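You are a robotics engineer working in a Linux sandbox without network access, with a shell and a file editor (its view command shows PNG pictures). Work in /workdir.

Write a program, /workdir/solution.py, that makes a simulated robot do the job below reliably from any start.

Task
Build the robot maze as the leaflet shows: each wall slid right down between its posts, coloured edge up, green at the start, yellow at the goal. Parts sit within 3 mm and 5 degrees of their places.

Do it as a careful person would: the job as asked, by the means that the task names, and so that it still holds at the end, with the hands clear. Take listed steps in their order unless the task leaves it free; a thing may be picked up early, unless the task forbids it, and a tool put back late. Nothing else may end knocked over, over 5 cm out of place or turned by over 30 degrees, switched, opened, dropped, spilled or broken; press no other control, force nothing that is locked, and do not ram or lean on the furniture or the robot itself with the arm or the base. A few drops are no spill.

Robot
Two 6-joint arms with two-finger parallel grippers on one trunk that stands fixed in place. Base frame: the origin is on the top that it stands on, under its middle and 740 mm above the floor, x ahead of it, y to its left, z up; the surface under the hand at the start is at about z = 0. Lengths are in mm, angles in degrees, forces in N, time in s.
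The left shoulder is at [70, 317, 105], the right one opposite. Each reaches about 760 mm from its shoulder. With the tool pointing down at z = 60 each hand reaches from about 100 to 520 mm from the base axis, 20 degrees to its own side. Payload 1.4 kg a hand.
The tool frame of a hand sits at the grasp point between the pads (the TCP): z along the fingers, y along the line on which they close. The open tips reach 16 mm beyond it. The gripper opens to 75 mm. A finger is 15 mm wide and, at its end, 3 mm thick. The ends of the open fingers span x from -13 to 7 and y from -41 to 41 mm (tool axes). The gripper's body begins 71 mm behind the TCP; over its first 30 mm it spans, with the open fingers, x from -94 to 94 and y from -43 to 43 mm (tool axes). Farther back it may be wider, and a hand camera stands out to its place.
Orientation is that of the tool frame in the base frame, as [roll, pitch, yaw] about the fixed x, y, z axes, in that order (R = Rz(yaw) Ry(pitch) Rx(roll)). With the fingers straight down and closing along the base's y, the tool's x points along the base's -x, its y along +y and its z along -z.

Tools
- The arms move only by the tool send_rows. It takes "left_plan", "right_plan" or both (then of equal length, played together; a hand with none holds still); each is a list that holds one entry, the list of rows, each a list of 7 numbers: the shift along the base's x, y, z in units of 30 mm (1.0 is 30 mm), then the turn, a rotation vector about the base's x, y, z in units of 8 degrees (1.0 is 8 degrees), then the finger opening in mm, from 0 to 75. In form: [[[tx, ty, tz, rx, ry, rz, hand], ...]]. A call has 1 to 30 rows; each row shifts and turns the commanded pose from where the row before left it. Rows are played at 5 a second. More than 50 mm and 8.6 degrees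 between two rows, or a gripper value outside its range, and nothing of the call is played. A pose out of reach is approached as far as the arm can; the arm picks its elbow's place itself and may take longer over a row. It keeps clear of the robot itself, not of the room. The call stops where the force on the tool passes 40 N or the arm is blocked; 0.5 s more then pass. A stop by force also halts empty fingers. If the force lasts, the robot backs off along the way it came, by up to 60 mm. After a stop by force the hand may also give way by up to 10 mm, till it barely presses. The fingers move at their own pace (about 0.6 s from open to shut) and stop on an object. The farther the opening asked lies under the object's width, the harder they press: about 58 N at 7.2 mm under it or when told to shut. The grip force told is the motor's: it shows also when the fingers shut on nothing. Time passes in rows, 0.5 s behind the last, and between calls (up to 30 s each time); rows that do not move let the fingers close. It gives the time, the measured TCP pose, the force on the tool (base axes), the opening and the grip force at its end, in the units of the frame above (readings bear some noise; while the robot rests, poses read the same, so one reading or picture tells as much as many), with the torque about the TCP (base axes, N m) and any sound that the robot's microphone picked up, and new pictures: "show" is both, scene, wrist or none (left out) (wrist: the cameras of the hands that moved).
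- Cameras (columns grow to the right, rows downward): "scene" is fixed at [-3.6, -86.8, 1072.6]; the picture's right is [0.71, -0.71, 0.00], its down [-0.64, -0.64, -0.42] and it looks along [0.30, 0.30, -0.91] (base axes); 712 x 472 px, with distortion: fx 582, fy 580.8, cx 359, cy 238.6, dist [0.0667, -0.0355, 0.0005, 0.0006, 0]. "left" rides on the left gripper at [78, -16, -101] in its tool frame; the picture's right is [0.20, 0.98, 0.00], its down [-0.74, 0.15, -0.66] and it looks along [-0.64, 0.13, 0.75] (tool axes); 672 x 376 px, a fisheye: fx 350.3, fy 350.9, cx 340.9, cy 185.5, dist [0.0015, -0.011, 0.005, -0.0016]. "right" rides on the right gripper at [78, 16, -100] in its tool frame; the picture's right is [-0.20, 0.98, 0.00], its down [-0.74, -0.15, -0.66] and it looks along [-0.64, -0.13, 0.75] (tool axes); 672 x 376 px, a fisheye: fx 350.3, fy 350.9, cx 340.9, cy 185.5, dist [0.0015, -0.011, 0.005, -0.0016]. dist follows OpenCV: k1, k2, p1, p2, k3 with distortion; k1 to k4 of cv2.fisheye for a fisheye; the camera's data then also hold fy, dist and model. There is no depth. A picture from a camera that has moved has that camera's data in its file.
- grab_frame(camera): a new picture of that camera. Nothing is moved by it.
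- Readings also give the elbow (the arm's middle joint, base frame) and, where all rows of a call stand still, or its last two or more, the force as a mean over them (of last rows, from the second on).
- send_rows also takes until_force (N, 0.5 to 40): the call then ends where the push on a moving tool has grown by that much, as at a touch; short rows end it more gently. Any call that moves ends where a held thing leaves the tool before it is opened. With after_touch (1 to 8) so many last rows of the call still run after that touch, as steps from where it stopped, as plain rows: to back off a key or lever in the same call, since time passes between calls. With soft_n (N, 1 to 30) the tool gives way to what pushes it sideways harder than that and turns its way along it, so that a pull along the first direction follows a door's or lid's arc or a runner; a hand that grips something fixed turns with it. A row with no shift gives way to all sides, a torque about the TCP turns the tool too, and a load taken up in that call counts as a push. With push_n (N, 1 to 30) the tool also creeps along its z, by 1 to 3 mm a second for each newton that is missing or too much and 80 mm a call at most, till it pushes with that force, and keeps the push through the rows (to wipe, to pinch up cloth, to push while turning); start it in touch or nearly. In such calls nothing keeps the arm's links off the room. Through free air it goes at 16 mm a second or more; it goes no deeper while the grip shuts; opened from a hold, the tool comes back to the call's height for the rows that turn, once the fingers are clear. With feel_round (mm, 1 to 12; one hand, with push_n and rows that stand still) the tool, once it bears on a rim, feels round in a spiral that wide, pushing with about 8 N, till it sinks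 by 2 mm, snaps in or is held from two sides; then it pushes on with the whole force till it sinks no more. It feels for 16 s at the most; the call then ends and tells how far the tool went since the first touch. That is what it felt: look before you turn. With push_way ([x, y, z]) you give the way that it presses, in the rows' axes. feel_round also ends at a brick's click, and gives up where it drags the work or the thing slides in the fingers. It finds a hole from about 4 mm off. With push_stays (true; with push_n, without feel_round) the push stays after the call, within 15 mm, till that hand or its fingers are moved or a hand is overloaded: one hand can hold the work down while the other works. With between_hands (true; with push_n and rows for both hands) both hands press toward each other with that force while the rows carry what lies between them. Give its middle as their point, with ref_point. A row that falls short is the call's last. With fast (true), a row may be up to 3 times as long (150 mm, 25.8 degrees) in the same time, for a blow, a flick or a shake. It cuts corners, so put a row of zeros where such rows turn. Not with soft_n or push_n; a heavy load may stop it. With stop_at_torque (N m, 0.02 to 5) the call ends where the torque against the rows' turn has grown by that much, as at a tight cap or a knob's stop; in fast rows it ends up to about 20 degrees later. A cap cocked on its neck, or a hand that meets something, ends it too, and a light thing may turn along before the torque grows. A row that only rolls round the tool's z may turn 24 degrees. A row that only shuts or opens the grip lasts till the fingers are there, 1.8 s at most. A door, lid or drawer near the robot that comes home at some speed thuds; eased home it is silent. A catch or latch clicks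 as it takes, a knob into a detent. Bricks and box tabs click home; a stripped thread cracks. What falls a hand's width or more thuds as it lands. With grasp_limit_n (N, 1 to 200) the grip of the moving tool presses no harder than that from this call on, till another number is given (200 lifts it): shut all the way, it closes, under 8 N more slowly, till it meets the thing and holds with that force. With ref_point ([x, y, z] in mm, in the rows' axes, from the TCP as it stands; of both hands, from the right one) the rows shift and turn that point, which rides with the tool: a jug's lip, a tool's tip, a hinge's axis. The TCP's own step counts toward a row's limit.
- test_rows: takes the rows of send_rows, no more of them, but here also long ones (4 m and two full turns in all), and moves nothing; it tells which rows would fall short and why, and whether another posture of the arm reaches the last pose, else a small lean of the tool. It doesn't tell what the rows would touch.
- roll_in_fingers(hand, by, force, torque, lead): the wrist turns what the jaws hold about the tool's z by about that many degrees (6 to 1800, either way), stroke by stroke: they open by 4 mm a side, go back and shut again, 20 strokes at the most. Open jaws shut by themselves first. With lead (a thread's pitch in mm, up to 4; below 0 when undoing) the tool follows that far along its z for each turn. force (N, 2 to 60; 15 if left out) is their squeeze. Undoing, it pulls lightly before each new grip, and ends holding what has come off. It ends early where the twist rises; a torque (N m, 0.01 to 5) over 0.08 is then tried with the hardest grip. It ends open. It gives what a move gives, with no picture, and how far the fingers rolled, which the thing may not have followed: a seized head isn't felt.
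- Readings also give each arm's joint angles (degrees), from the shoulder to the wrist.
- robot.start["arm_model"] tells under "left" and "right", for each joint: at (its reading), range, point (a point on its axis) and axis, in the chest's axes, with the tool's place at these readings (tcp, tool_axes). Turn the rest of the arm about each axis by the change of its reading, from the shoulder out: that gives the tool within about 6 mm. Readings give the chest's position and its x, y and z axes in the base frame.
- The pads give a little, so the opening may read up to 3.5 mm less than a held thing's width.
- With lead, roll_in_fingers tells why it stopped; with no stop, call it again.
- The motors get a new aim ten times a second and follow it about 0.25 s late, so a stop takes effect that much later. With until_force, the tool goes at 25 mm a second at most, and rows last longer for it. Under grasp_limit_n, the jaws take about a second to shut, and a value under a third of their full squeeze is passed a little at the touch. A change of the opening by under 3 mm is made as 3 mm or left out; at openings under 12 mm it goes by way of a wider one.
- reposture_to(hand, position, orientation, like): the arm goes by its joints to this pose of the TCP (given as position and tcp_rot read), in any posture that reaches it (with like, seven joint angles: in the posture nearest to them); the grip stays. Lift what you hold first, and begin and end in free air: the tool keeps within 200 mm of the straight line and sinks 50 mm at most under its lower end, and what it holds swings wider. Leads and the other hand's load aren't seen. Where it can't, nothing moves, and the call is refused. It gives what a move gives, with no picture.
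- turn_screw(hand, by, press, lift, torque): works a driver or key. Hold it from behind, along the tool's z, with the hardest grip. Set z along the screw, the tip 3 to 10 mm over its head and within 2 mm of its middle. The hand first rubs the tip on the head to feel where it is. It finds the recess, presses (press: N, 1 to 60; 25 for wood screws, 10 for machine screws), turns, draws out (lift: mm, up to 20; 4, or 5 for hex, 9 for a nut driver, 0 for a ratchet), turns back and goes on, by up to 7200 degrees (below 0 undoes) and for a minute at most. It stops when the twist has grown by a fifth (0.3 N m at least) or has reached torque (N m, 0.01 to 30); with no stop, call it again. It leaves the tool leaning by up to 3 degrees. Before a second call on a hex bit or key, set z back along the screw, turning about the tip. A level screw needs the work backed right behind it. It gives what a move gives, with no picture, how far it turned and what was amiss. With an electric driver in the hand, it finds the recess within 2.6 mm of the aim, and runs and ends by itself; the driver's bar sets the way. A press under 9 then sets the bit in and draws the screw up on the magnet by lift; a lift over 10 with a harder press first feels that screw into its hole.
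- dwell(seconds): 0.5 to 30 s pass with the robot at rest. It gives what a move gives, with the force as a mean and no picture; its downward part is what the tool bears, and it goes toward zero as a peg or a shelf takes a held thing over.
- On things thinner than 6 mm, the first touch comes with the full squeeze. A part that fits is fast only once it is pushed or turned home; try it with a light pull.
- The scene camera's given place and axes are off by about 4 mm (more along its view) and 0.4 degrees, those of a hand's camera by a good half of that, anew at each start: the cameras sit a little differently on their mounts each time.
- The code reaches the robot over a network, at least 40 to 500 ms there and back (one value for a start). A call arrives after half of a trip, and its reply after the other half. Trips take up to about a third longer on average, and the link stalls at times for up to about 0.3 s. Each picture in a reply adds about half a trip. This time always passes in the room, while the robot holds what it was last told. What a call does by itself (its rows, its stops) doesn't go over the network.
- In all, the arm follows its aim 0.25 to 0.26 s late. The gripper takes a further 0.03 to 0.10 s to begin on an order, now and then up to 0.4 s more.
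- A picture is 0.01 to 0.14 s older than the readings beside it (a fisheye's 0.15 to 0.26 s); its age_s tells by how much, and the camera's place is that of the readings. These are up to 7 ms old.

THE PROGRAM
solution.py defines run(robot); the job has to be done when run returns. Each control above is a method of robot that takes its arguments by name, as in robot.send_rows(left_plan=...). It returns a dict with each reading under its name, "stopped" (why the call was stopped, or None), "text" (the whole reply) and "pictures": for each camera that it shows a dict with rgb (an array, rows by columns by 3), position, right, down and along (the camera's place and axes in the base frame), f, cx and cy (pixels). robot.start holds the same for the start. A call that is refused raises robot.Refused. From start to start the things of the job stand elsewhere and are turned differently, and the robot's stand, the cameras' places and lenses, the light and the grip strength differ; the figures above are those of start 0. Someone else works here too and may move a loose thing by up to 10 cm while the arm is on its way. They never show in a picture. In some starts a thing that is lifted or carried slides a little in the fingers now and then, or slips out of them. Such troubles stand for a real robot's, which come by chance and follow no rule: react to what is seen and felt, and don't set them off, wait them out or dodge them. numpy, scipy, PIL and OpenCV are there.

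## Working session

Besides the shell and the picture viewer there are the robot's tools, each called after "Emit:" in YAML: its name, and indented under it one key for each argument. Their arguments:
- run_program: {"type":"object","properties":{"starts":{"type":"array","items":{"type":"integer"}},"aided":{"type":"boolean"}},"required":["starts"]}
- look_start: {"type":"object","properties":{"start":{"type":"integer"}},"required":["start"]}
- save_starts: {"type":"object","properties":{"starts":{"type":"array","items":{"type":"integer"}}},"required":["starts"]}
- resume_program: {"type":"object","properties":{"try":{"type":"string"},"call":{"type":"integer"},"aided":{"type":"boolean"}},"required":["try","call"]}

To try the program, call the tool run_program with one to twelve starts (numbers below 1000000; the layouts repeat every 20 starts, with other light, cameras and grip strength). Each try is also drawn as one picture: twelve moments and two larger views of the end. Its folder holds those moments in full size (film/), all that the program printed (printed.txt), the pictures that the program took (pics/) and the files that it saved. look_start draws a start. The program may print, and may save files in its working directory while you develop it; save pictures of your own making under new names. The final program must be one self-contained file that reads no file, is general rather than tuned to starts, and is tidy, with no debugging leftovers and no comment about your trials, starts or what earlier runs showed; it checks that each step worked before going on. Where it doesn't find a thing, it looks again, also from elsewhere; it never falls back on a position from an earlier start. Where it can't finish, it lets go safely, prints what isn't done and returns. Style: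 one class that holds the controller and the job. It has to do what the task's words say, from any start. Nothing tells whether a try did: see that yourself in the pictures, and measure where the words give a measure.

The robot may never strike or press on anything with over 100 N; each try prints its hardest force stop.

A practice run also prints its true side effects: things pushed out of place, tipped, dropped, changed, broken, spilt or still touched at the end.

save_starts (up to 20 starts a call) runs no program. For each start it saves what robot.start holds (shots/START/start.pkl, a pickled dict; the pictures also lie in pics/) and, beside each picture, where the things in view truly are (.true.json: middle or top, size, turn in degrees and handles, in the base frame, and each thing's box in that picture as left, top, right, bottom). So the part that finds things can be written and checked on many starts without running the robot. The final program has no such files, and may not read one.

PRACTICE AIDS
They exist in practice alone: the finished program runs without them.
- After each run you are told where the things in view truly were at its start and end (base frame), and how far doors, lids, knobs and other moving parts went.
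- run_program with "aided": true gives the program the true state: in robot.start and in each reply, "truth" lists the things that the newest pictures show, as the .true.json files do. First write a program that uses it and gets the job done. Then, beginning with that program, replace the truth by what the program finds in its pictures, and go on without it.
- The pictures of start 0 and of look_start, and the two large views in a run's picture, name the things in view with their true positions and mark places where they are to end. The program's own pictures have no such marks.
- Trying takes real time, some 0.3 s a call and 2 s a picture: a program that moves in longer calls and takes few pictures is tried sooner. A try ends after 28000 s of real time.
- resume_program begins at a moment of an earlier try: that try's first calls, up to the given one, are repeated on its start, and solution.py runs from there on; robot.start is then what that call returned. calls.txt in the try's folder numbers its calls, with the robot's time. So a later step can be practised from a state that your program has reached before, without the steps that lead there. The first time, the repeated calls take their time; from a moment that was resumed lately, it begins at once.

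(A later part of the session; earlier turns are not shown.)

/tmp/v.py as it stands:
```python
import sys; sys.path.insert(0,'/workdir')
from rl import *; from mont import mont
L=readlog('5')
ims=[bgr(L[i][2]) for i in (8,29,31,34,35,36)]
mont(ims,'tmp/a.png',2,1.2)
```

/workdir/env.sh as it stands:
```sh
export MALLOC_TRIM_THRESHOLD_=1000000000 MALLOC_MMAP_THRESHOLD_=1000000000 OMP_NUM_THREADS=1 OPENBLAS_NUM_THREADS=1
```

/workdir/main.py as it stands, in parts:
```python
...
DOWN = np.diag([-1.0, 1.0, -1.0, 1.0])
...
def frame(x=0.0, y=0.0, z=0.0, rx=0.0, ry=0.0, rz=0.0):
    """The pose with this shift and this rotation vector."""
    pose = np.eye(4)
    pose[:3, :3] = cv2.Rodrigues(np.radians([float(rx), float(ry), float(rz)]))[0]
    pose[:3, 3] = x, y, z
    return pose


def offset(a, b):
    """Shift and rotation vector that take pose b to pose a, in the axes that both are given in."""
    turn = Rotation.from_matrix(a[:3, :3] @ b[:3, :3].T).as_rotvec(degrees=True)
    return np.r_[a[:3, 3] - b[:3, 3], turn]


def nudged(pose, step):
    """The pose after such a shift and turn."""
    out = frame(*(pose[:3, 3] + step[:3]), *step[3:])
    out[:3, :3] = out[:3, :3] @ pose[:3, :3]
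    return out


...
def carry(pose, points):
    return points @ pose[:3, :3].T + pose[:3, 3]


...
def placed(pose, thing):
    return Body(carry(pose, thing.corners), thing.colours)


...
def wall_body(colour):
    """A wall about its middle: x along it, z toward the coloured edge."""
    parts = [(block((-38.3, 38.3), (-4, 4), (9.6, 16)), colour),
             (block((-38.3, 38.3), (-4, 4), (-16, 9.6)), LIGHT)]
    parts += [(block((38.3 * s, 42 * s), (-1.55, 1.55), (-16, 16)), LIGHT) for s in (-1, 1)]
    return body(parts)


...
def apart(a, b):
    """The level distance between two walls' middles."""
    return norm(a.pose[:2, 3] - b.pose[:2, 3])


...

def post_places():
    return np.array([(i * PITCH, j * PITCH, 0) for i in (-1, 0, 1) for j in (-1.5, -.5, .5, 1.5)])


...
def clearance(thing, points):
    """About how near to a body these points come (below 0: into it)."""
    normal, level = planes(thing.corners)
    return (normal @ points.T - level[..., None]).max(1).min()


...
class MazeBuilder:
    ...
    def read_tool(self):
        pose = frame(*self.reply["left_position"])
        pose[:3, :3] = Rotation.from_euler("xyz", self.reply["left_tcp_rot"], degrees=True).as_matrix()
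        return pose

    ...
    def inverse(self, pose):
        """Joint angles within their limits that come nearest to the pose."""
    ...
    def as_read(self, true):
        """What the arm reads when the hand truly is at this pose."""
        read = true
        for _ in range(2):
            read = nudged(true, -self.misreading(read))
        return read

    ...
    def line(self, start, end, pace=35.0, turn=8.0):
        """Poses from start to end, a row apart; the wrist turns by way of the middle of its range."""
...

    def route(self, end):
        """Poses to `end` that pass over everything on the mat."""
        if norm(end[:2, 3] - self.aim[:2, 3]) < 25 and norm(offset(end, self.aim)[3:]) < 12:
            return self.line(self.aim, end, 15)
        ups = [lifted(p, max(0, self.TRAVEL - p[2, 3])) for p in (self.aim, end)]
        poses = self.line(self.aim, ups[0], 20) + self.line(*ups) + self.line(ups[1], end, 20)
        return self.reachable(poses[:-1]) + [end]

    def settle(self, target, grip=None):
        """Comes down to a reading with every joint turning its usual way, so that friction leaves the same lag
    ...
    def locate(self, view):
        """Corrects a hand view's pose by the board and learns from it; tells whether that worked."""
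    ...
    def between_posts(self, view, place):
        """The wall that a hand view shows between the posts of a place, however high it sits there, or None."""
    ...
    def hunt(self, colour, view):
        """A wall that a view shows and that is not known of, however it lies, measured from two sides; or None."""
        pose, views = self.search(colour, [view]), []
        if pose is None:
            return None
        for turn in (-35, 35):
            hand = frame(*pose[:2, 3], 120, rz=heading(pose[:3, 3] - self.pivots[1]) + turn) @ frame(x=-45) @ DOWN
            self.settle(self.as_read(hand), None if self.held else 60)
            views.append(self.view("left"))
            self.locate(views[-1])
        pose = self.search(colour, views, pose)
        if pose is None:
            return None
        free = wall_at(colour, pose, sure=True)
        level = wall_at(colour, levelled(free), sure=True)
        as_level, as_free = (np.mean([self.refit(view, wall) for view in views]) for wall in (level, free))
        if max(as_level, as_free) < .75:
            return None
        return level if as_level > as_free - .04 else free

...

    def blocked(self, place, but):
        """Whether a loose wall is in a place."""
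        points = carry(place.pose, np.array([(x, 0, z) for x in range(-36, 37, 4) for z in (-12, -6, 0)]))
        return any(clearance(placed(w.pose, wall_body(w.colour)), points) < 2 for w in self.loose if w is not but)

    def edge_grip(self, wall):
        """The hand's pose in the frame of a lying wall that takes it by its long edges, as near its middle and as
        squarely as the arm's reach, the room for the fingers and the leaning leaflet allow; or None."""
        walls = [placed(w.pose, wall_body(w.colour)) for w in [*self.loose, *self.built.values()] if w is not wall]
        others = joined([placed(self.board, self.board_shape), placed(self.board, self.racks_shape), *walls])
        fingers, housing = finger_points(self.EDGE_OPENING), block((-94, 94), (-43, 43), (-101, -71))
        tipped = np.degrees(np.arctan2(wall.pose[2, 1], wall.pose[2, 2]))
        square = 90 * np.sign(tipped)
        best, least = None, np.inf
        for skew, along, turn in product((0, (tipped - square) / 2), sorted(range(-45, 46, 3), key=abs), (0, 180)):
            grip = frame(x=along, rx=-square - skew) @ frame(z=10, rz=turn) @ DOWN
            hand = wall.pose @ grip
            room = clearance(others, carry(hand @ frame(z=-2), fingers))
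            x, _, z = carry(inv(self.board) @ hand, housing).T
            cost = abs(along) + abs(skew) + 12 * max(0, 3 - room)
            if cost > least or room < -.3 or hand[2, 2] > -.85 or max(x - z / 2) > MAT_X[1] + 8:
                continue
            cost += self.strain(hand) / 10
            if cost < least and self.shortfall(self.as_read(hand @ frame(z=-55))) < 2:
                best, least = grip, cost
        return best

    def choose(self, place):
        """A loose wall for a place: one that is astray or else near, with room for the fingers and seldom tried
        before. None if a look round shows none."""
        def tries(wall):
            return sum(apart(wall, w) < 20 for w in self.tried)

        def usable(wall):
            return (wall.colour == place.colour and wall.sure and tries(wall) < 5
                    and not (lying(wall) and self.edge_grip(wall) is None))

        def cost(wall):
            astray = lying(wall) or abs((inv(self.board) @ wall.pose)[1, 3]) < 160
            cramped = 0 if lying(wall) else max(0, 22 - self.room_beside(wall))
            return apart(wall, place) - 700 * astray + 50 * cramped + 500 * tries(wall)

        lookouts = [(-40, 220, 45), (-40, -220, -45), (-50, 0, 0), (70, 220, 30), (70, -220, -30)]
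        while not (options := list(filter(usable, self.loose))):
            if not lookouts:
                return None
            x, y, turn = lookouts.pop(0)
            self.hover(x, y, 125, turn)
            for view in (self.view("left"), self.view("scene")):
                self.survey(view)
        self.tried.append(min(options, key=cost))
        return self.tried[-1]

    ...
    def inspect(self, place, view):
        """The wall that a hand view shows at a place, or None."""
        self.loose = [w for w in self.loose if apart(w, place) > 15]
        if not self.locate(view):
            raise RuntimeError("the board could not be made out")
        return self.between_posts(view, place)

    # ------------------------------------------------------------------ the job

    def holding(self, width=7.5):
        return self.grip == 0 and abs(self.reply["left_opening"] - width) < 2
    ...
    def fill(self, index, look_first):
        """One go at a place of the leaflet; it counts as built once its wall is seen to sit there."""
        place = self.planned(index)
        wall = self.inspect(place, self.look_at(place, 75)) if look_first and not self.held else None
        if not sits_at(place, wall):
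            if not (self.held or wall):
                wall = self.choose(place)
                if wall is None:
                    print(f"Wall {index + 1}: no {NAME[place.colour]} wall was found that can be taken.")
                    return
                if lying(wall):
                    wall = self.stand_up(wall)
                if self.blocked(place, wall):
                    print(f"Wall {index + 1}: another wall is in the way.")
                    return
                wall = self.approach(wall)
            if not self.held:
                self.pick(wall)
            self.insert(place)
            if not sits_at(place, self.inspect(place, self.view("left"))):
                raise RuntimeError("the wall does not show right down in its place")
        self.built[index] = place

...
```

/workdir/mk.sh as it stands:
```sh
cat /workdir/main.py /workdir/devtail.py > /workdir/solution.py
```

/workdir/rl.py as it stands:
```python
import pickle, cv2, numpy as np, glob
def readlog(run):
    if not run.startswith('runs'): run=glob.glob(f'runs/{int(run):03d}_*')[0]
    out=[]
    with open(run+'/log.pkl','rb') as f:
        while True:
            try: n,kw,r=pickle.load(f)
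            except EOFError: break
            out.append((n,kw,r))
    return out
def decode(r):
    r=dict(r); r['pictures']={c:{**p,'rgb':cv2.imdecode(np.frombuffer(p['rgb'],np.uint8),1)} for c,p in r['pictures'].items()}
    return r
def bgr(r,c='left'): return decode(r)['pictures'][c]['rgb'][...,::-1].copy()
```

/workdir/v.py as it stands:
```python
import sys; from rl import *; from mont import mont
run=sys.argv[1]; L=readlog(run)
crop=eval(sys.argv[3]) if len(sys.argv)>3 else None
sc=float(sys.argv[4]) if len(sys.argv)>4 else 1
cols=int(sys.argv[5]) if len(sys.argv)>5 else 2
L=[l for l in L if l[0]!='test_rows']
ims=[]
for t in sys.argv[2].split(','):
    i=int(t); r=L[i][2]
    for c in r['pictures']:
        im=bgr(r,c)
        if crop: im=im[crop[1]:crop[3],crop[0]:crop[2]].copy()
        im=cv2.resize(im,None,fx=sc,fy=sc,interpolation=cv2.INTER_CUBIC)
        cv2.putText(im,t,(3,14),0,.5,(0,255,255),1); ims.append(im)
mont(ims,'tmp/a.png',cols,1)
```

```bash
cd /workdir && source env.sh && awk '/^wall 5 /,/^wall 6 /' runs/019_start5/printed.txt | cut -c1-170 | head -120; python - <<'E'
from rl import *
for run,ids in (('019_start9',(181,182,183,184,185)),('019_start19',(169,170,171,172,184,185,203,204,205,206))):
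    L=[l for l in readlog('runs/'+run) if l[0]!='test_rows']
    for i in ids:
        l=L[i]; t=l[2].get('text','')
        print(run,i,l[0],len(l[1].get('left_plan',[[]])[0]),l[2].get('left_position'),l[2].get('left_tcp_rot'), l[2].get('left_joint angles'),[x for x in t.split('\n') if 'reach' in x or 'stop' in x])
E
```

```text
wall 5 t 356.6 {}
   [call 130 send_rows t=362.2]
  pick red [247.7 501.4  24.4   0.1  -0.   90. ] moved 0.5 room 100
   [call 131 send_rows t=364.9]
  refit red [247.9 500.7  25.4] yaw 90 tilt 0 pitch 0 1.0 161
  grasped 7.3 [-0.6 -0.2 -0.4  0.2  0.2 -0.1] [-0.2, 1.6, 3.1]
   [call 135 send_rows t=370.7]
  held [-1.02 -2.13 15.03 -0.09 -0.65  0.18] 0.93 96 True
  grip 7.3 57.9
   [call 136 send_rows t=374.5]
Wall 6: stopped in row 16 (left hand): the held thing left the tool; the commanded pose is now the measured one.
   [call 139 send_rows t=381.0]
   [call 140 grab_frame t=None]
  board [340.8 275.   12.   -0.   -0.   -0.1] [np.float64(0.91), np.float64(0.91)]
  TRUTH []
  search red ['scene'] red [302.4 331.7  25.6] yaw 1 tilt 13 pitch 13
   [call 141 send_rows t=388.3]
   [call 142 send_rows t=393.3]
  search red ['left', 'left'] red [300.4 329.7  29.7] yaw 1 tilt 3 pitch -0
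  refit red [301.3 330.4  28.2] yaw 1 tilt 0 pitch -0 0.99 140
  refit red [301.2 331.3  28.1] yaw 1 tilt 0 pitch -0 0.99 159
  refit red [301.4 330.4  28.1] yaw 1 tilt 1 pitch -0 0.99 142
  refit red [301.1 331.2  28.4] yaw 1 tilt 0 pitch -0 0.99 159
  HUNT red scene red [301.2 331.3  28.1] yaw 1 tilt 0 pitch -0
  walls [('r', 298, 333, 1), ('r', 433, 48, 90), ('r', 386, 48, 90), ('r', 294, 49, 90), ('r', 248, 48, 91)]
   [call 143 send_rows t=401.3]
  in place left None 0.02
   [call 144 send_rows t=407.0]
  pick red [294.9  45.6  22.7   0.   -0.   89.9] moved 3.2 room 43
   [call 145 send_rows t=409.9]
  refit red [294.5  47.5  25.4] yaw -90 tilt 0 pitch 0 0.95 151
   [call 146 send_rows t=412.8]
  refit red [294.5  48.   25.7] yaw -90 tilt 0 pitch -0 0.95 150
  grasped 7.3 [-0.7  0.4 -1.6  0.4  0.2  0.2] [0.5, -0.1, 2.0]
   [call 150 send_rows t=418.6]
  held [-1.61 -2.19 12.92 -0.02 -0.84  0.4 ] 0.92 94 True
  grip 7.3 58.2
   [call 151 send_rows t=424.1]
  held [ 0.84 -2.99  5.9   0.32 -5.22  0.3 ] 0.89 122 False
  gauge [-1.04  0.86 56.32  4.39 -4.23 -0.03] [0.5, 1.2, 1.3]
   [call 152 send_rows t=427.2]
  held [ 3.44 -3.58 -2.54  0.38 -6.42  0.3 ] 0.83 131 False
  gauge [ 1.74  0.47 53.12  2.15 -2.14  0.13] [-0.8, 0.4, 7.4]
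   [call 153 send_rows t=430.4]
  held [  8.71  -4.94 -21.21  -0.33 -16.79  -0.13] 0.82 169 True
  gauge [ -3.62  -0.99  65.36  10.4  -10.28   0.04] [-0.8, 0.6, 12.5]
   [call 154 send_rows t=433.9]
  held [ 10.46  -5.15 -24.77  -0.4  -17.52  -1.05] 0.61 138 False
  gauge [-2.57 -0.52 65.65  0.99  0.15  0.86] [2.6, 0.7, 25.9]
   [call 155 send_rows t=436.9]
Wall 6: stopped in row 9 (left hand): the force on the tool passed its limit at 42 N (the readings are from after the stop); the commanded pose is now the measured one.
   [call 157 send_rows t=441.6]
  held [ 10.46  -5.38 -27.72  -0.46 -18.76  -1.21] 0.6 140 False
  gauge [-0.8   1.46 66.97  1.47 -1.43  0.04] [3.3, 0.5, 13.9]
   [call 158 send_rows t=444.9]
  held [ 10.52  -5.39 -28.62  -0.56 -19.24  -1.38] 0.62 137 False
  gauge [-0.    0.63 67.41  1.39 -0.9   0.06] [4.6, 0.6, 31.4]
   [call 159 send_rows t=447.3]
Wall 6: stopped in row 5 (left hand): the force on the tool passed its limit at 44 N (the readings are from after the stop); the commanded pose is now the measured one.
   [call 161 send_rows t=453.1]
   [call 162 grab_frame t=None]
  board [340.8 275.   12.   -0.   -0.   -0.1] [np.float64(0.91), np.float64(0.91)]
  TRUTH [('r', [200.0, 543.0, 106.0], 31.0, 42)]
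  search red ['scene'] red [302.2 334.2  21.5] yaw -1 tilt 6 pitch 5
   [call 163 send_rows t=460.1]
   [call 164 send_rows t=465.1]
  search red ['left', 'left'] False
  HUNT red scene None
  walls [('r', 301, 334, 0), ('r', 433, 48, 90), ('r', 386, 48, 90), ('r', 247, 48, 90)]
   [call 165 send_rows t=473.4]
  held None [np.float64(0.49), np.float64(0.56), np.float64(0.51), np.float64(0.66), np.float64(0.41), np.float64(0.6), np.float64(0.51), np.float64(0.51), np.float64(0.4
Wall 6: the board or the held wall could not be made out.
   [call 167 send_rows t=480.0]
   [call 168 grab_frame t=None]
  board [341.  275.   12.   -0.    0.   -0.2] [np.float64(0.39), np.float64(0.87)]
  TRUTH [('r', [290.0, 348.0, 16.0], 179.0, 90), ('r', [197.0, 542.0, 81.0], 30.0, 40)]
  search red ['scene'] red [301.2 342.5  17.3] yaw 178 tilt 101 pitch -4
   [call 169 send_rows t=487.1]
   [call 170 send_rows t=492.1]
  search red ['left', 'left'] red [298.7 341.   20.8] yaw 174 tilt 83 pitch -13
  refit red [300.6 343.3  18.4] yaw 179 tilt 90 pitch -0 1.0 36
  refit red [300.8 342.4  16.9] yaw 179 tilt 90 pitch -0 1.0 50
  refit red [301.2 343.1  21.8] yaw -180 tilt 86 pitch -12 1.0 36
  refit red [300.3 341.9  21.5] yaw 178 tilt 85 pitch -10 0.95 59
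  HUNT red scene red [300.8 342.4  16.9] yaw 179 tilt 90 pitch -0
  walls [('r', 433, 48, 90), ('r', 386, 48, 90), ('r', 247, 48, 90)]
   [call 171 send_rows t=501.0]
  held [ -3.57  -3.44   6.64  -0.85 -37.47  -0.74] 0.81 158 False
  gauge [  9.55   3.67  34.93  20.24 -19.78  -0.4 ] [6.7, 2.0, 18.6]
   [call 172 send_rows t=504.6]
  held [ -9.89  -2.04  22.2    0.08 -38.28  -0.49] 0.89 155 True
  gauge [  4.83   4.6   22.28  10.44 -10.32  -1.19] [6.3, 1.1, 17.5]
   [call 173 send_rows t=508.1]
  held [ -9.95  -2.07  22.28   0.38 -38.34  -0.33] 0.89 165 True
  gauge [  5.59   0.84  20.85  11.69 -11.59  -0.66] [8.7, 1.7, 12.9]
   [call 174 send_rows t=511.2]
  held [-10.34  -1.96  22.88   0.79 -37.74  -0.06] 0.89 136 True
  gauge [  6.31  -4.54  20.1   12.57 -12.46  -0.13] [1.9, 1.1, 4.1]
   [call 175 send_rows t=514.4]
  held [-10.01  -2.13  22.28   0.55 -38.28  -0.19] 0.89 170 True
  gauge [  4.65  -0.86  31.04  12.91 -12.73  -0.9 ] [0.6, 0.5, 1.8]
   [call 176 send_rows t=517.4]
  held [ -9.77  -2.14  21.88   0.38 -39.01  -0.34] 0.88 160 True
  gauge [  7.87   0.89  33.12  14.09 -13.9   -0.61] [0.2, 0.1, 1.3]
   [call 177 send_rows t=520.4]
  held [ -9.7   -2.16  21.8    0.34 -39.36  -0.3 ] 0.89 164 True
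  gauge [  8.27   0.15  32.8   14.73 -14.5   -1.15] [0.8, 1.3, 2.0]
   [call 178 send_rows t=523.4]
  held [ -9.66  -2.15  21.65   0.33 -39.7   -0.33] 0.89 165 True
  gauge [  9.57   1.71  32.65  14.8  -14.56  -0.93] [0.4, 0.9, 1.8]
   [call 179 send_rows t=526.4]
  held [ -9.62  -2.17  21.54   0.33 -39.87  -0.3 ] 0.87 162 True
  gauge [  8.66   0.43  33.2   14.81 -14.6   -0.87] [0.9, 0.4, 1.4]
   [call 180 send_rows t=529.3]
  held [ -9.69  -2.18  21.68   0.33 -39.92  -0.22] 0.86 159 True
  gauge [  8.23  -0.02  32.68  14.91 -14.71  -0.89] [0.4, 0.0, 1.1]
Wall 6: the wall could not be lined up.
   [call 182 send_rows t=535.2]
   [call 183 grab_frame t=None]
  board [340.9 275.   12.   -0.    0.   -0.1] [np.float64(0.86), np.float64(0.86)]
019_start9 181 send_rows 18 [408.9, 519.3, 138.5] [178.4, 9.2, -152.7] [-31.4, 35.2, 0.0, 54.4, 81.1, 90.9, -4.0] []
019_start9 182 grab_frame 0 None None None []
019_start9 183 send_rows 24 [402.8, 53.4, 158.7] [-178.5, 13.2, 150.8] [35.0, 34.8, 0.0, 50.4, 81.6, 89.8, 5.6] ['left hand out of reach, approached as far as the arm can: row 15 (row 15: joint 4 at its end (1 is at the shoulder); short by 24.0 mm and 3.0 degrees)']
019_start9 184 send_rows 2 [408.8, 50.8, 157.6] [-178.7, 14.4, 150.8] [35.0, 35.1, 0.0, 50.2, 80.2, 90.1, 5.7] ["left hand out of reach, approached as far as the arm can: row 1 (row 1: the arm can't take that pose from this posture; short by 0.0 mm and 7.0 degrees)"]
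019_start9 185 send_rows 2 [408.1, 51.0, 158.7] [-178.6, 14.4, 150.8] [35.0, 35.0, 0.0, 50.0, 80.5, 90.1, 5.7] []
019_start19 169 send_rows 26 [238.8, 293.4, 120.9] [178.7, -2.7, 92.6] [18.3, -19.0, 0.0, 121.8, 76.9, 93.0, -69.1] []
019_start19 170 send_rows 14 [134.4, 240.7, 108.0] [178.9, 2.0, 112.5] [48.0, -33.3, 0.0, 131.6, 79.5, 90.4, -19.4] ["left hand out of reach, approached as far as the arm can: row 5 (row 5: the arm would meet the robot's body; short by 5.0 mm and 1.0 degrees)"]
019_start19 171 send_rows 2 [133.6, 240.9, 108.3] [178.9, 2.1, 112.7] [48.1, -33.6, 0.0, 131.7, 79.6, 90.3, -19.2] []
019_start19 172 send_rows 1 [133.6, 241.0, 108.3] [178.9, 2.1, 112.6] [48.1, -33.6, 0.0, 131.7, 79.6, 90.3, -19.2] []
019_start19 184 send_rows 1 [134.0, 252.2, 108.9] [179.0, 1.5, 116.4] [43.5, -34.7, 0.0, 132.0, 80.9, 90.4, -20.1] []
019_start19 185 send_rows 9 [133.1, 251.9, 108.9] [179.1, 1.5, 116.3] [43.8, -34.7, 0.0, 132.0, 81.0, 90.4, -19.8] ["left hand out of reach, approached as far as the arm can: row 1 (row 1: the arm would meet the robot's body; short by 13.0 mm and 3.0 degrees)"]
019_start19 203 send_rows 23 [132.3, 252.4, 108.9] [179.1, 1.5, 116.4] [43.9, -35.0, 0.0, 132.2, 81.1, 90.4, -19.7] ["left hand out of reach, approached as far as the arm can: row 2 (row 2: the arm would meet the robot's body; short by 23.0 mm and 7.0 degrees)"]
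019_start19 204 send_rows 2 [132.3, 252.4, 108.9] [179.1, 1.5, 116.4] [43.9, -35.0, 0.0, 132.2, 81.1, 90.4, -19.7] []
019_start19 205 send_rows 1 [132.3, 252.4, 108.9] [179.1, 1.5, 116.4] [43.9, -35.0, 0.0, 132.2, 81.1, 90.4, -19.7] []
019_start19 206 send_rows 23 [132.4, 252.6, 109.0] [179.0, 1.5, 116.3] [43.9, -35.0, 0.0, 132.2, 81.1, 90.4, -19.8] ["left hand out of reach, approached as far as the arm can: row 2 (row 2: the arm would meet the robot's body; short by 23.0 mm and 7.0 degrees)"]
```

```bash
cd /workdir && source env.sh && cat > t_j4.py <<'E'
import sys,glob; from rl import *
from main import *
np.set_printoptions(suppress=True,linewidth=200,precision=1)
class R: 
    class Refused(Exception): pass
for run in sys.argv[1:]:
    L=[l for l in readlog('runs/'+run) if l[0]!='test_rows']
    r=R(); r.start=decode(L[0][2]); b=MazeBuilder(r)
    b.limits=b.ends+[-20,20]
    C=b.read_tool(); out=[]
    for i,l in enumerate(L[1:],1):
        if l[0]!='send_rows': continue
        top=0
        for row in l[1]['left_plan'][0]:
            C=nudged(C,np.array(row[:6])*[30,30,30,8,8,8])
            if C[2,3]>95: top=max(top,b.inverse(C)[3])
        b.reply=l[2]
        t=l[2]['text']
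        jc,jr=b.inverse(C),b.inverse(b.read_tool())
        out.append((i,top,jc[3],jr[3],l[2]['left_joint angles'][4],C[2,3]))
        if l[2]['stopped'] or 'out of reach' in t:
            print(i,'STOP',out[-3:]); break
    o=np.array(out); print(run,'max cmd in rows',o[:,1].max(),'max cmd',o[:,2].max(),'max read',o[:,4].max(),'lag',np.percentile(o[:,2]-o[:,3],[0,10,50,90,100]),'ik-read',np.percentile(o[:,3]-o[:,4],[0,50,100]))
    print(o[np.argsort(-o[:,2])[:5]])
E
python t_j4.py 014_start43 014_start44 019_start3 019_start21; python v.py runs/019_start5 150,151,152,153 "(0,0,672,376)" 1 2
```

```text
014_start43 max cmd in rows 83.8248105642903 max cmd 80.82481343896953 max read 81.3 lag [-3.  -1.3 -0.9 -0.2  0.4] ik-read [-0.1  0.   0.1]
[[  1.   83.8  80.8  81.3  81.3 142. ]
 [136.   79.1  76.2  76.9  76.8  89.2]
 [141.    0.   75.1  74.8  74.8  78.3]
 [154.   78.1  75.1  75.6  75.6 126.9]
 [152.   74.9  74.9  75.2  75.2 127.2]]
014_start44 max cmd in rows 86.23209568502506 max cmd 83.38954015021204 max read 84.0 lag [-2.2 -0.8 -0.3  0.4  1.1] ik-read [-0.2 -0.   0.1]
[[ 20.   86.2  83.4  84.1  84.   89.6]
 [ 25.    0.   83.1  82.4  82.4  81. ]
 [ 34.   83.6  79.4  79.8  79.8  98.3]
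 [  1.   82.2  79.2  79.6  79.7 142. ]
 [ 40.    0.   79.   78.7  78.9  81.7]]
019_start3 max cmd in rows 83.73819241111588 max cmd 80.73819525547351 max read 80.8 lag [-4.8 -1.5 -0.6  0.1  1.2] ik-read [-0.1  0.   0.2]
[[  1.   83.7  80.7  80.9  80.8 142. ]
 [219.   79.7  76.8  77.4  77.4 131.7]
 [ 19.   78.6  75.7  75.1  75.1  85. ]
 [ 24.    0.   75.6  74.4  74.4  78.8]
 [183.   75.5  75.5  75.2  75.1 123.7]]
019_start21 max cmd in rows 88.16847010997361 max cmd 86.23428456644837 max read 85.9 lag [-2.  -0.8 -0.3  0.4  1.1] ik-read [-0.8 -0.   0.1]
[[207.   86.2  86.2  85.9  85.8 129.8]
 [205.   88.2  86.2  85.7  85.8 129.8]
 [208.   86.   86.   85.9  85.8 129.8]
 [ 27.   87.5  85.6  85.9  85.9 128.5]
 [ 31.    0.   85.3  84.4  85.2  91.8]]
```

```bash
cd /workdir && source env.sh && cat > t_j4b.py <<'E'
import sys,glob; from rl import *
from main import *
np.set_printoptions(suppress=True,linewidth=200,precision=1)
class R: 
    class Refused(Exception): pass
run,a,z=sys.argv[1],int(sys.argv[2]),int(sys.argv[3])
L=[l for l in readlog('runs/'+run) if l[0]!='test_rows']
r=R(); r.start=decode(L[0][2]); b=MazeBuilder(r)
b.limits=b.ends+[-20,20]
C=b.read_tool()
for i,l in enumerate(L[1:z+1],1):
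    if l[0]!='send_rows': continue
    for k,row in enumerate(l[1]['left_plan'][0]):
        C=nudged(C,np.array(row[:6])*[30,30,30,8,8,8])
        if i>=a: print(i,k+1,C[:3,3],b.inverse(C))
    b.reply=l[2]
    if i>=a: print('   read',l[2]['left_position'],l[2]['left_joint angles'],[x for x in l[2]['text'].split('\n') if 'reach' in x])
    if l[2]['stopped']: C=b.read_tool()
E
python t_j4b.py 019_start9 181 183 | tail -32;  python t_j4b.py 018_start9 111 113 | tail -36
```

```text
181 13 [392.8 510.6 142.3] [-31.5  33.6  56.2  83.9  90.9  -4. ]
181 14 [394.4 509.9 137.2] [-31.2  34.   56.8  83.3  91.2  -3.6]
181 15 [395.5 509.3 133.3] [-31.   34.3  57.2  82.9  91.4  -3.4]
181 16 [396.3 508.9 130.7] [-30.8  34.6  57.4  82.6  91.5  -3.2]
181 17 [396.3 508.9 130.7] [-30.8  34.6  57.4  82.6  91.5  -3.2]
181 18 [396.3 508.9 130.7] [-30.8  34.6  57.4  82.6  91.5  -3.2]
   read [408.9, 519.3, 138.5] [-31.4, 35.2, 0.0, 54.4, 81.1, 90.9, -4.0] []
183 1 [396.3 508.9 130.7] [-30.8  34.6  57.4  82.6  91.5  -3.2]
183 2 [395.4 475.4 132.5] [-26.6  29.5  64.9  80.   91.3  -3.3]
183 3 [394.6 442.  134.2] [-22.1  25.5  70.5  78.4  91.1  -3. ]
183 4 [393.7 408.5 136. ] [-17.2  22.3  74.6  77.4  90.9  -2.5]
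183 5 [392.9 375.  137.7] [-12.1  19.9  77.5  76.8  90.8  -1.6]
183 6 [392.  341.6 139.5] [-6.7 18.3 79.3 76.5 90.7 -0.5]
183 7 [391.1 308.1 141.2] [-1.2 17.4 80.  76.6 90.6  0.7]
183 8 [390.3 274.6 143. ] [ 4.4 17.4 79.6 76.9 90.6  2. ]
183 9 [389.4 241.2 144.7] [10.  18.1 78.3 77.4 90.5  3.2]
183 10 [388.6 207.7 146.5] [15.3 19.7 75.8 78.2 90.4  4.3]
183 11 [387.7 174.2 148.2] [20.5 22.  72.2 79.4 90.3  5.2]
183 12 [386.9 140.8 150. ] [25.4 25.2 67.2 81.  90.1  5.8]
183 13 [386.  107.3 151.7] [29.9 29.3 60.7 83.3 90.   6. ]
183 14 [385.2  73.8 153.5] [34.1 34.6 51.8 86.7 89.8  5.9]
183 15 [384.2  40.4 155.1] [37.9 40.5 41.5 90.1 89.5  5.5]
183 16 [384.3  40.4 155.2] [37.9 42.3 38.4 92.3 89.5  5.4]
183 17 [384.3  40.4 155.2] [37.9 42.3 38.4 92.3 89.5  5.4]
183 18 [381.4  39.5 147.4] [38.4 42.9 39.4 92.2 89.9  6. ]
183 19 [381.1  37.2 140.8] [38.7 43.5 40.1 91.6 90.2  6.4]
183 20 [381.1  35.3 135.5] [39.  43.9 40.6 91.1 90.4  6.8]
183 21 [381.   33.8 131.5] [39.2 44.2 41.  90.6 90.6  7.1]
183 22 [380.9  32.9 128.8] [39.3 44.4 41.3 90.3 90.8  7.3]
183 23 [380.9  32.9 128.8] [39.3 44.4 41.3 90.3 90.8  7.3]
183 24 [380.9  32.9 128.8] [39.3 44.4 41.3 90.3 90.8  7.3]
   read [402.8, 53.4, 158.7] [35.0, 34.8, 0.0, 50.4, 81.6, 89.8, 5.6] ['left hand out of reach, approached as far as the arm can: row 15 (row 15: joint 4 at its end (1 is at the shoulder); short by 24.0 mm and 3.0 degrees)']
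112 4 [390.5 416.2 107.6] [-17.6  23.3  79.9  72.7  94.4   2.8]
112 5 [399.2 414.4 106.6] [-17.6  25.7  76.6  74.2  95.   10.5]
112 6 [408.  412.7 105.7] [-17.6  28.1  73.3  75.9  95.4  18.1]
112 7 [416.7 410.9 104.7] [-17.6  30.4  70.   77.8  95.7  25.7]
112 8 [425.4 409.1 103.7] [-17.7  32.7  66.7  79.7  95.9  33.4]
112 9 [434.2 407.4 102.7] [-17.7  35.   63.4  81.7  96.   41. ]
112 10 [442.9 405.6 101.8] [-17.7  37.1  60.1  83.7  95.9  48.7]
112 11 [451.6 403.8 100.7] [-17.7  38.8  57.7  85.1  95.7  56.3]
112 12 [455.9 402.9 100.2] [-17.7  39.   57.4  85.1  95.4  60.1]
112 13 [460.2 402.   99.6] [-17.7  39.2  57.1  85.   95.2  64. ]
112 14 [464.5 401.2  99. ] [-17.7  39.4  56.9  84.9  94.9  67.8]
112 15 [468.9 400.3  98.5] [-17.6  39.6  56.7  84.8  94.6  71.7]
112 16 [469.1 400.3  88.2] [-17.5  42.6  54.2  86.8  94.9  71.8]
112 17 [469.1 400.3  88.2] [-17.5  42.6  54.2  86.8  94.9  71.8]
112 18 [466.6 397.4  80.3] [-17.1  43.2  55.   86.8  95.3  72.3]
112 19 [467.  395.7  73.4] [-16.7  43.7  55.7  86.2  95.7  72.8]
112 20 [467.6 394.4  67.9] [-16.4  44.2  56.3  85.6  96.   73.1]
112 21 [468.  393.4  63.7] [-16.2  44.5  56.7  85.1  96.2  73.4]
112 22 [468.2 392.8  60.9] [-16.   44.7  57.   84.8  96.4  73.6]
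112 23 [468.2 392.8  60.9] [-16.   44.7  57.   84.8  96.4  73.6]
112 24 [468.2 392.8  60.9] [-16.   44.7  57.   84.8  96.4  73.6]
   read [493.5, 398.4, 66.4] [-15.9, 44.3, 0.0, 55.8, 79.8, 96.2, 73.6] []
113 1 [468.2 392.8  80.2] [-16.   45.2  51.7  89.6  96.4  73.6]
113 2 [467.9 392.7  99.2] [-16.1  43.2  50.6  90.7  96.2  73.5]
113 3 [440.3 395.5  98.9] [-17.9  39.2  58.   90.3  95.3  70.7]
113 4 [440.5 395.5  87.9] [-17.8  40.8  58.1  90.2  95.5  70.8]
113 5 [440.8 395.6  77.1] [-17.7  43.9  55.8  91.9  95.7  71. ]
113 6 [440.8 395.6  77.1] [-17.7  43.9  55.8  91.9  95.7  71. ]
113 7 [438.  392.6  69.3] [-17.3  44.6  56.8  91.7  96.1  71.5]
113 8 [438.2 390.8  62.5] [-16.9  45.1  57.6  91.1  96.4  72. ]
113 9 [438.6 389.5  56.9] [-16.6  45.6  58.1  90.5  96.6  72.4]
113 10 [438.8 388.5  52.7] [-16.4  45.9  58.5  90.   96.8  72.7]
113 11 [438.9 387.9  50. ] [-16.2  46.1  58.8  89.7  97.   72.9]
113 12 [438.9 387.9  50. ] [-16.2  46.1  58.8  89.7  97.   72.9]
113 13 [438.9 387.9  50. ] [-16.2  46.1  58.8  89.7  97.   72.9]
   read [501.7, 400.5, 73.0] [-15.9, 44.5, 0.0, 53.9, 79.6, 96.2, 73.6] ['left hand out of reach, approached as far as the arm can: row 1 (row 1: joint 4 at its end (1 is at the shoulder); short by 7.0 mm and 0.0 degrees)']
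```

View /workdir/tmp/a.png

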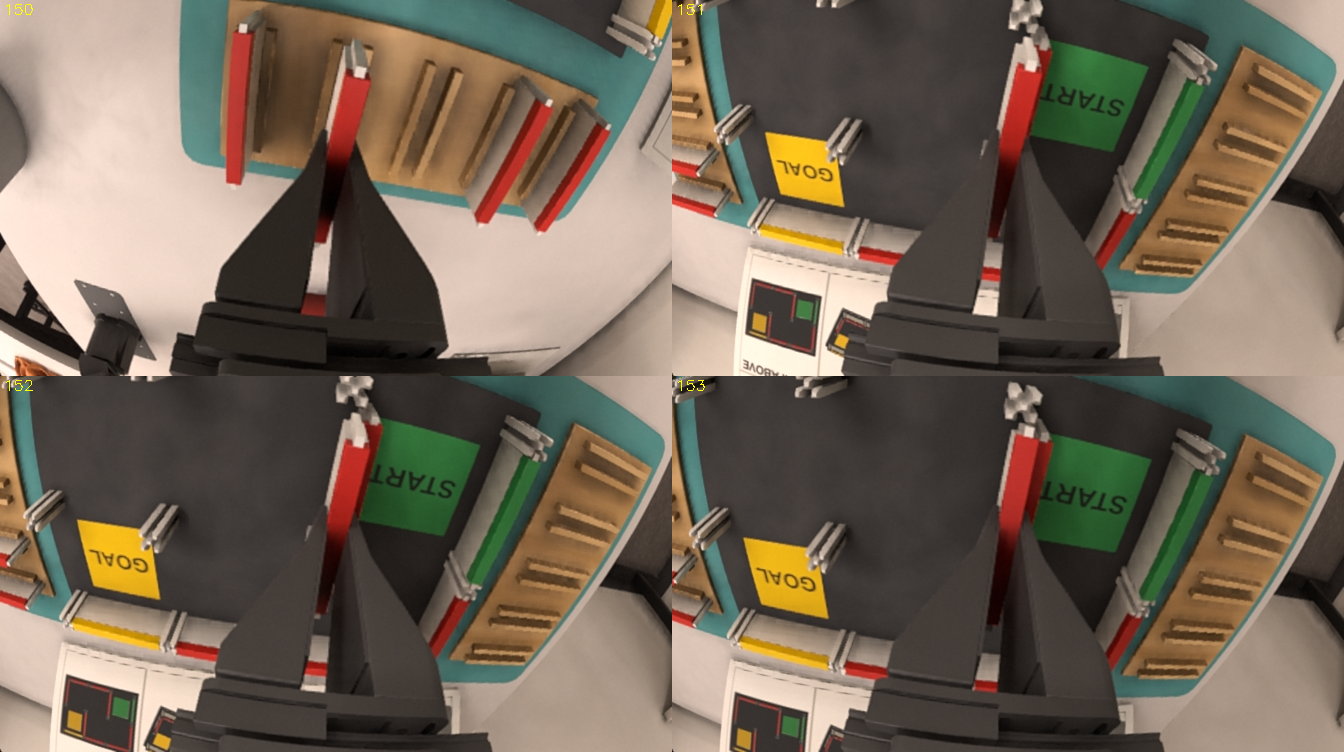

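```bash
cd /workdir && source env.sh && cat > exp3.py <<'E'

def run(robot):
    b = MazeBuilder(robot)
    b.settle(frame(260, 300, 110) @ DOWN)
    for z in (35, 105):
        for yaw in (0, 45, 90):
            print('z', z, 'yaw', yaw)
            for x in (120, 145, 170, 195):
                row = ''
                for y in (150, 200, 240, 270, 300, 330, 360, 400):
                    pose = frame(x, y, z, rz=yaw) @ DOWN
                    try:
                        t = robot.test_rows(left_plan=[[[*map(float, offset(pose, b.aim) / [30, 30, 30, 8, 8, 8]), 40.0]]])['text']
                    except robot.Refused as e:
                        t = 'REF ' + str(e)
                    if (z, yaw, x) == (35, 0, 120) and y in (150, 300): print(t)
                    row += 'B' if 'body' in t else 'j' if 'its end' in t else 'p' if 'posture' in t else '.'
                print(x, row)
E
cat main.py exp3.py > solution.py
```

```text
(no output)
```

Emit:
run_program:
  starts: [1]
  aided: true

```text
start 1: the program ran to its end; ended at 73 s after 193 calls; force stops 0; side effects: none; picture: runs/020_start1/film.png
truly, at the start (base frame, mm): red-topped wall middle [238.0, 506.0, 23.0], turned -90.0 degrees; red-topped wall middle [284.0, 54.0, 23.0], turned -90.0 degrees; red-topped wall middle [330.0, 506.0, 23.0], turned -90.0 degrees; red-topped wall middle [376.0, 54.0, 23.0], turned -90.0 degrees; yellow-topped wall middle [284.0, 506.0, 23.0], turned -90.0 degrees; green-topped wall middle [330.0, 54.0, 23.0], turned -90.0 degrees; red-topped wall middle [376.0, 506.0, 23.0], turned -90.0 degrees; red-topped wall middle [422.0, 506.0, 23.0], turned -90.0 degrees; red-topped wall middle [238.0, 54.0, 23.0], turned -90.0 degrees;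 red-topped wall middle [422.0, 54.0, 23.0], turned -90.0 degrees; red scrap tray middle [315.0, -185.0, 13.0], turned -90.0 degrees; new servo middle [275.0, -470.0, 24.0], turned -82.0 degrees; leaflet middle [587.0, -450.0, 133.0], turned -90.0 degrees; burnt servo middle [405.0, -565.0, 24.0], turned -102.0 degrees; scanner head middle [284.0, -565.0, 19.0], turned -75.0 degrees
truly, at the end (base frame, mm): red-topped wall middle [238.0, 506.0, 23.0], turned -90.0 degrees; red-topped wall middle [284.0, 54.0, 23.0], turned -90.0 degrees; red-topped wall middle [330.0, 506.0, 23.0], turned -90.0 degrees; red-topped wall middle [376.0, 54.0, 23.0], turned -90.0 degrees; yellow-topped wall middle [284.0, 506.0, 23.0], turned -90.0 degrees; green-topped wall middle [330.0, 54.0, 23.0], turned -90.0 degrees; red-topped wall middle [376.0, 506.0, 23.0], turned -90.0 degrees; red-topped wall middle [422.0, 506.0, 23.0], turned -90.0 degrees; red-topped wall middle [238.0, 54.0, 23.0], turned -90.0 degrees; red-topped wall middle [422.0, 54.0, 23.0], turned -90.0 degrees; red scrap tray middle [315.0, -185.0, 13.0], turned -90.0 degrees; new servo middle [275.0, -470.0, 24.0], turned -82.0 degrees; leaflet middle [587.0, -450.0, 133.0], turned -90.0 degrees; burnt servo middle [405.0, -565.0, 24.0], turned -102.0 degrees; scanner head middle [284.0, -565.0, 19.0], turned -75.0 degrees; leaflet middle [599.0, 222.0, 133.0], turned -86.0 degrees
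z 35 yaw 0
every row is in reach
left hand would fall short: row 1 (row 1: the arm would meet the robot's body; short by 84.0 mm and 0.0 degrees; no clear posture reaches the last pose from here)
120 .BBBBBBB
145 ...BBBBB
170 ...BBBB.
195 ....BBB.
z 35 yaw 45
120 .BBBBBBB
145 .BBBBBBB
170 ..BB...B
195 ........
z 35 yaw 90
120 BBBBBBBB
145 BBBBBBB.
170 jBBBBB..
195 j.......
z 105 yaw 0
120 ..BBBBB.
145 ....BB..
170 ........
195 ........
z 105 yaw 45
120 .BBBBBB.
145 ..BBB...
170 ........
195 ........
z 105 yaw 90
120 jBBBBBB.
145 jBBBBB..
170 j..BB...
195 j.......
```

```bash
cd /workdir && source env.sh && python - <<'E'
s=open('main.py').read()
def rep(a,b):
    global s
    assert s.count(a)==1,(s.count(a),a)
    s=s.replace(a,b)
rep('''    def route(self, end):
        """Poses to `end` that pass over everything on the mat."""
''','''    def within(self, pose, near, far=np.inf):
        """The pose, shifted to lie between these distances from the arm's foot."""
        out = pose[:2, 3] - self.pivots[0, :2]
        return frame(*out * (np.clip(norm(out), near, far) / norm(out) - 1)) @ pose

    def route(self, end):
        """Poses to `end` that pass over everything on the mat and round the arm's foot."""
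''')
rep('''        poses = self.line(self.aim, ups[0], 20) + self.line(*ups) + self.line(ups[1], end, 20)
''','''        across = [self.within(pose, 135) for pose in [ups[0], *self.line(*ups)]]
        poses = self.line(self.aim, ups[0], 20)[:-1] + ups[:1] * (across[0] is not ups[0]) + across + self.line(ups[1], end, 20)
''')
rep('''        poses = self.line(self.aim, ups[0], 20)[:-1] + ups[:1] * (across[0] is not ups[0]) + across + self.line(ups[1], end, 20)
''','''        poses = self.line(self.aim, ups[0], 20) + across + self.line(ups[1], end, 20)
''')
rep('''            self.settle(self.as_read(hand), None if self.held else 60)
''','''            self.settle(self.as_read(self.within(hand, 160, 370)), None if self.held else 60)
''')
rep("(70, 220, 30), (70, -220, -30)]","(30, 190, 30), (30, -190, -30)]")
old=s[s.index("    def blocked(self, place, but):"):s.index("    def edge_grip(self, wall):")]
rep(old,'')
rep('''def post_places():''','''def blocks(place, wall):
    """Whether a loose wall is in the way of a wall that is to go into a place, or of the fingers on it."""
    points = [(x, 0, z) for x in range(-36, 37, 4) for z in (-12, -4, 4)]
    points += [(x, y, 6) for x in (-10, 0, 10) for y in (-12, 12)]
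    return clearance(placed(wall.pose, wall_body(wall.colour)), carry(place.pose, np.array(points))) < 4


def post_places():''')
rep('''            return apart(wall, place) - 700 * astray + 50 * cramped + 500 * tries(wall)
''','''            return apart(wall, place) - 700 * astray - 2000 * blocks(place, wall) + 50 * cramped + 500 * tries(wall)
''')
rep('''        """A loose wall for a place: one that is astray or else near, with room for the fingers and seldom tried
        before. None if a look round shows none."""''','''        """A loose wall for a place: one that is in the way, astray or else near, with room for the fingers and
        seldom tried before. None if a look round shows none."""''')
rep("if self.blocked(place, wall):","if any(blocks(place, w) for w in self.loose if w is not wall):")
rep('''        self.loose = [w for w in self.loose if apart(w, place) > 15]
        if not self.locate(view):
            raise RuntimeError("the board could not be made out")
        return self.between_posts(view, place)
''','''        if not self.locate(view):
            raise RuntimeError("the board could not be made out")
        before, self.loose = self.loose, [w for w in self.loose if apart(w, place) > 15]
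        wall = self.between_posts(view, place)
        self.loose = self.loose if wall else before
        return wall
''')
open('main.py','w').write(s)
E
sh mk.sh; python -c "import solution"
```

```text
(no output)
```

Emit:
run_program:
  starts: [49,50,51,52,53,54,55,56,57,58,59,45]

```text
start 49: the program ran to its end; ended at 410 s after 157 calls; force stops 0; side effects: none; picture: runs/021_start49/film.png
truly, at the start (base frame, mm): red-topped wall middle [238.0, 506.0, 23.0], turned -90.0 degrees; red-topped wall middle [284.0, 54.0, 23.0], turned -90.0 degrees; red-topped wall middle [330.0, 506.0, 23.0], turned -90.0 degrees; red-topped wall middle [376.0, 54.0, 23.0], turned -90.0 degrees; yellow-topped wall middle [284.0, 506.0, 23.0], turned -90.0 degrees; green-topped wall middle [330.0, 54.0, 23.0], turned -90.0 degrees; red-topped wall middle [376.0, 506.0, 23.0], turned -90.0 degrees; red-topped wall middle [422.0, 506.0, 23.0], turned -90.0 degrees; red-topped wall middle [238.0, 54.0, 23.0], turned -90.0 degrees; red-topped wall middle [422.0, 54.0, 23.0], turned -90.0 degrees; red scrap tray middle [315.0, -185.0, 13.0], turned -90.0 degrees; new servo middle [275.0, -470.0, 24.0], turned -82.0 degrees; leaflet middle [587.0, -450.0, 133.0], turned -90.0 degrees; burnt servo middle [405.0, -565.0, 24.0], turned -102.0 degrees; scanner head middle [284.0, -565.0, 19.0], turned -75.0 degrees
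truly, at the end (base frame, mm): red-topped wall middle [240.0, 280.0, 28.0], turned 90.0 degrees; red-topped wall middle [285.0, 145.0, 28.0], turned 0.0 degrees; red-topped wall middle [285.0, 325.0, 28.0], turned -180.0 degrees; red-topped wall middle [375.0, 235.0, 28.0], turned 0.0 degrees; yellow-topped wall middle [420.0, 190.0, 28.0], turned 90.0 degrees; green-topped wall middle [285.0, 415.0, 28.0], turned 0.0 degrees; red-topped wall middle [375.0, 415.0, 28.0], turned -180.0 degrees; red-topped wall middle [420.0, 370.0, 28.0], turned -90.0 degrees; red-topped wall middle [240.0, 190.0, 28.0], turned -90.0 degrees; red-topped wall middle [420.0, 280.0, 28.0], turned -90.0 degrees; red scrap tray middle [315.0, -185.0, 13.0], turned -90.0 degrees; new servo middle [275.0, -470.0, 24.0], turned -82.0 degrees; leaflet middle [587.0, -450.0, 133.0], turned -90.0 degrees; burnt servo middle [405.0, -565.0, 24.0], turned -102.0 degrees; scanner head middle [284.0, -565.0, 19.0], turned -75.0 degrees
                                                                                                                                                                                                                                                                                                                                                                                                                                                                                                                                                                                                                                                                                                                                                                                                                                                                                                                                                                                                                                                                                                                                                                                                                                                                                                                                                                                                                                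                                                                                                                                                                                                                                                                                                                                                                                                                                                                                                                                                                                                                                                                                                                                                                                                                                                                                                                                                                                                                                                                                                                                                   
real 256 cpu 21

start 50: the program ran to its end; ended at 436 s after 170 calls; force stops 0; side effects: none; picture: runs/021_start50/film.png
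truly, at the start (base frame, mm): red-topped wall middle [238.0, 506.0, 23.0], turned -90.0 degrees; red-topped wall middle [284.0, 54.0, 23.0], turned -90.0 degrees; red-topped wall middle [330.0, 506.0, 23.0], turned -90.0 degrees; red-topped wall middle [376.0, 54.0, 23.0], turned -90.0 degrees; yellow-topped wall middle [284.0, 506.0, 23.0], turned -90.0 degrees; green-topped wall middle [330.0, 54.0, 23.0], turned -90.0 degrees; red-topped wall middle [376.0, 506.0, 23.0], turned -90.0 degrees; red-topped wall middle [422.0, 506.0, 23.0], turned -90.0 degrees; red-topped wall middle [238.0, 54.0, 23.0], turned -90.0 degrees; red-topped wall middle [422.0, 54.0, 23.0], turned -90.0 degrees; red scrap tray middle [315.0, -185.0, 13.0], turned -90.0 degrees; new servo middle [275.0, -470.0, 24.0], turned -82.0 degrees; leaflet middle [587.0, -450.0, 133.0], turned -90.0 degrees; burnt servo middle [405.0, -565.0, 24.0], turned -102.0 degrees; scanner head middle [284.0, -565.0, 19.0], turned -75.0 degrees
truly, at the end (base frame, mm): red-topped wall middle [285.0, 325.0, 28.0], turned -180.0 degrees; red-topped wall middle [285.0, 145.0, 28.0], turned 0.0 degrees; red-topped wall middle [375.0, 415.0, 28.0], turned -180.0 degrees; red-topped wall middle [375.0, 235.0, 28.0], turned 0.0 degrees; yellow-topped wall middle [420.0, 190.0, 28.0], turned 90.0 degrees; green-topped wall middle [285.0, 415.0, 28.0], turned 0.0 degrees; red-topped wall middle [420.0, 370.0, 28.0], turned -90.0 degrees; red-topped wall middle [420.0, 280.0, 28.0], turned 90.0 degrees; red-topped wall middle [240.0, 280.0, 28.0], turned -90.0 degrees; red-topped wall middle [240.0, 190.0, 28.0], turned -90.0 degrees; red scrap tray middle [315.0, -185.0, 13.0], turned -90.0 degrees; new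 servo middle [275.0, -470.0, 24.0], turned -82.0 degrees; leaflet middle [587.0, -450.0, 133.0], turned -90.0 degrees; burnt servo middle [405.0, -565.0, 24.0], turned -102.0 degrees; scanner head middle [284.0, -565.0, 19.0], turned -75.0 degrees
                                                                                                                                                                                                                                                                                                                                                                                                                                                                                                                                                                                                                                                                                                                                                                                                                                                                                                                                                                                                                                                                                                                                                                                                                                                                                                                                                                                                                                                                                                                                                                                                                                                                                                                                                                                                                                                                                                                                                                                                                                                                                                                                                                                                                                       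                                                                                                                                                                                                                                                                                                                                            
real 279 cpu 25

start 51: the program ran to its end; ended at 341 s after 154 calls; force stops 0; side effects: none; picture: runs/021_start51/film.png
truly, at the start (base frame, mm): red-topped wall middle [238.0, 506.0, 23.0], turned -90.0 degrees; red-topped wall middle [284.0, 54.0, 23.0], turned -90.0 degrees; red-topped wall middle [330.0, 506.0, 23.0], turned -90.0 degrees; red-topped wall middle [376.0, 54.0, 23.0], turned -90.0 degrees; yellow-topped wall middle [284.0, 506.0, 23.0], turned -90.0 degrees; green-topped wall middle [330.0, 54.0, 23.0], turned -90.0 degrees; red-topped wall middle [376.0, 506.0, 23.0], turned -90.0 degrees; red-topped wall middle [422.0, 506.0, 23.0], turned -90.0 degrees; red-topped wall middle [238.0, 54.0, 23.0], turned -90.0 degrees; red-topped wall middle [422.0, 54.0, 23.0], turned -90.0 degrees; red scrap tray middle [315.0, -185.0, 13.0], turned -90.0 degrees; new servo middle [275.0, -470.0, 24.0], turned -82.0 degrees; leaflet middle [587.0, -450.0, 133.0], turned -90.0 degrees; burnt servo middle [405.0, -565.0, 24.0], turned -102.0 degrees; scanner head middle [284.0, -565.0, 19.0], turned -75.0 degrees
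truly, at the end (base frame, mm): red-topped wall middle [240.0, 280.0, 28.0], turned 90.0 degrees; red-topped wall middle [285.0, 145.0, 28.0], turned 0.0 degrees; red-topped wall middle [285.0, 325.0, 28.0], turned -179.0 degrees; red-topped wall middle [375.0, 235.0, 28.0], turned 0.0 degrees; yellow-topped wall middle [420.0, 190.0, 28.0], turned 90.0 degrees; green-topped wall middle [285.0, 415.0, 28.0], turned 0.0 degrees; red-topped wall middle [375.0, 415.0, 28.0], turned -179.0 degrees; red-topped wall middle [420.0, 370.0, 28.0], turned -90.0 degrees; red-topped wall middle [240.0, 190.0, 28.0], turned -90.0 degrees; red-topped wall middle [420.0, 280.0, 28.0], turned -90.0 degrees; red scrap tray middle [315.0, -185.0, 13.0], turned -90.0 degrees; new servo middle [275.0, -470.0, 24.0], turned -82.0 degrees; leaflet middle [587.0, -450.0, 133.0], turned -90.0 degrees; burnt servo middle [405.0, -565.0, 24.0], turned -102.0 degrees; scanner head middle [284.0, -565.0, 19.0], turned -75.0 degrees
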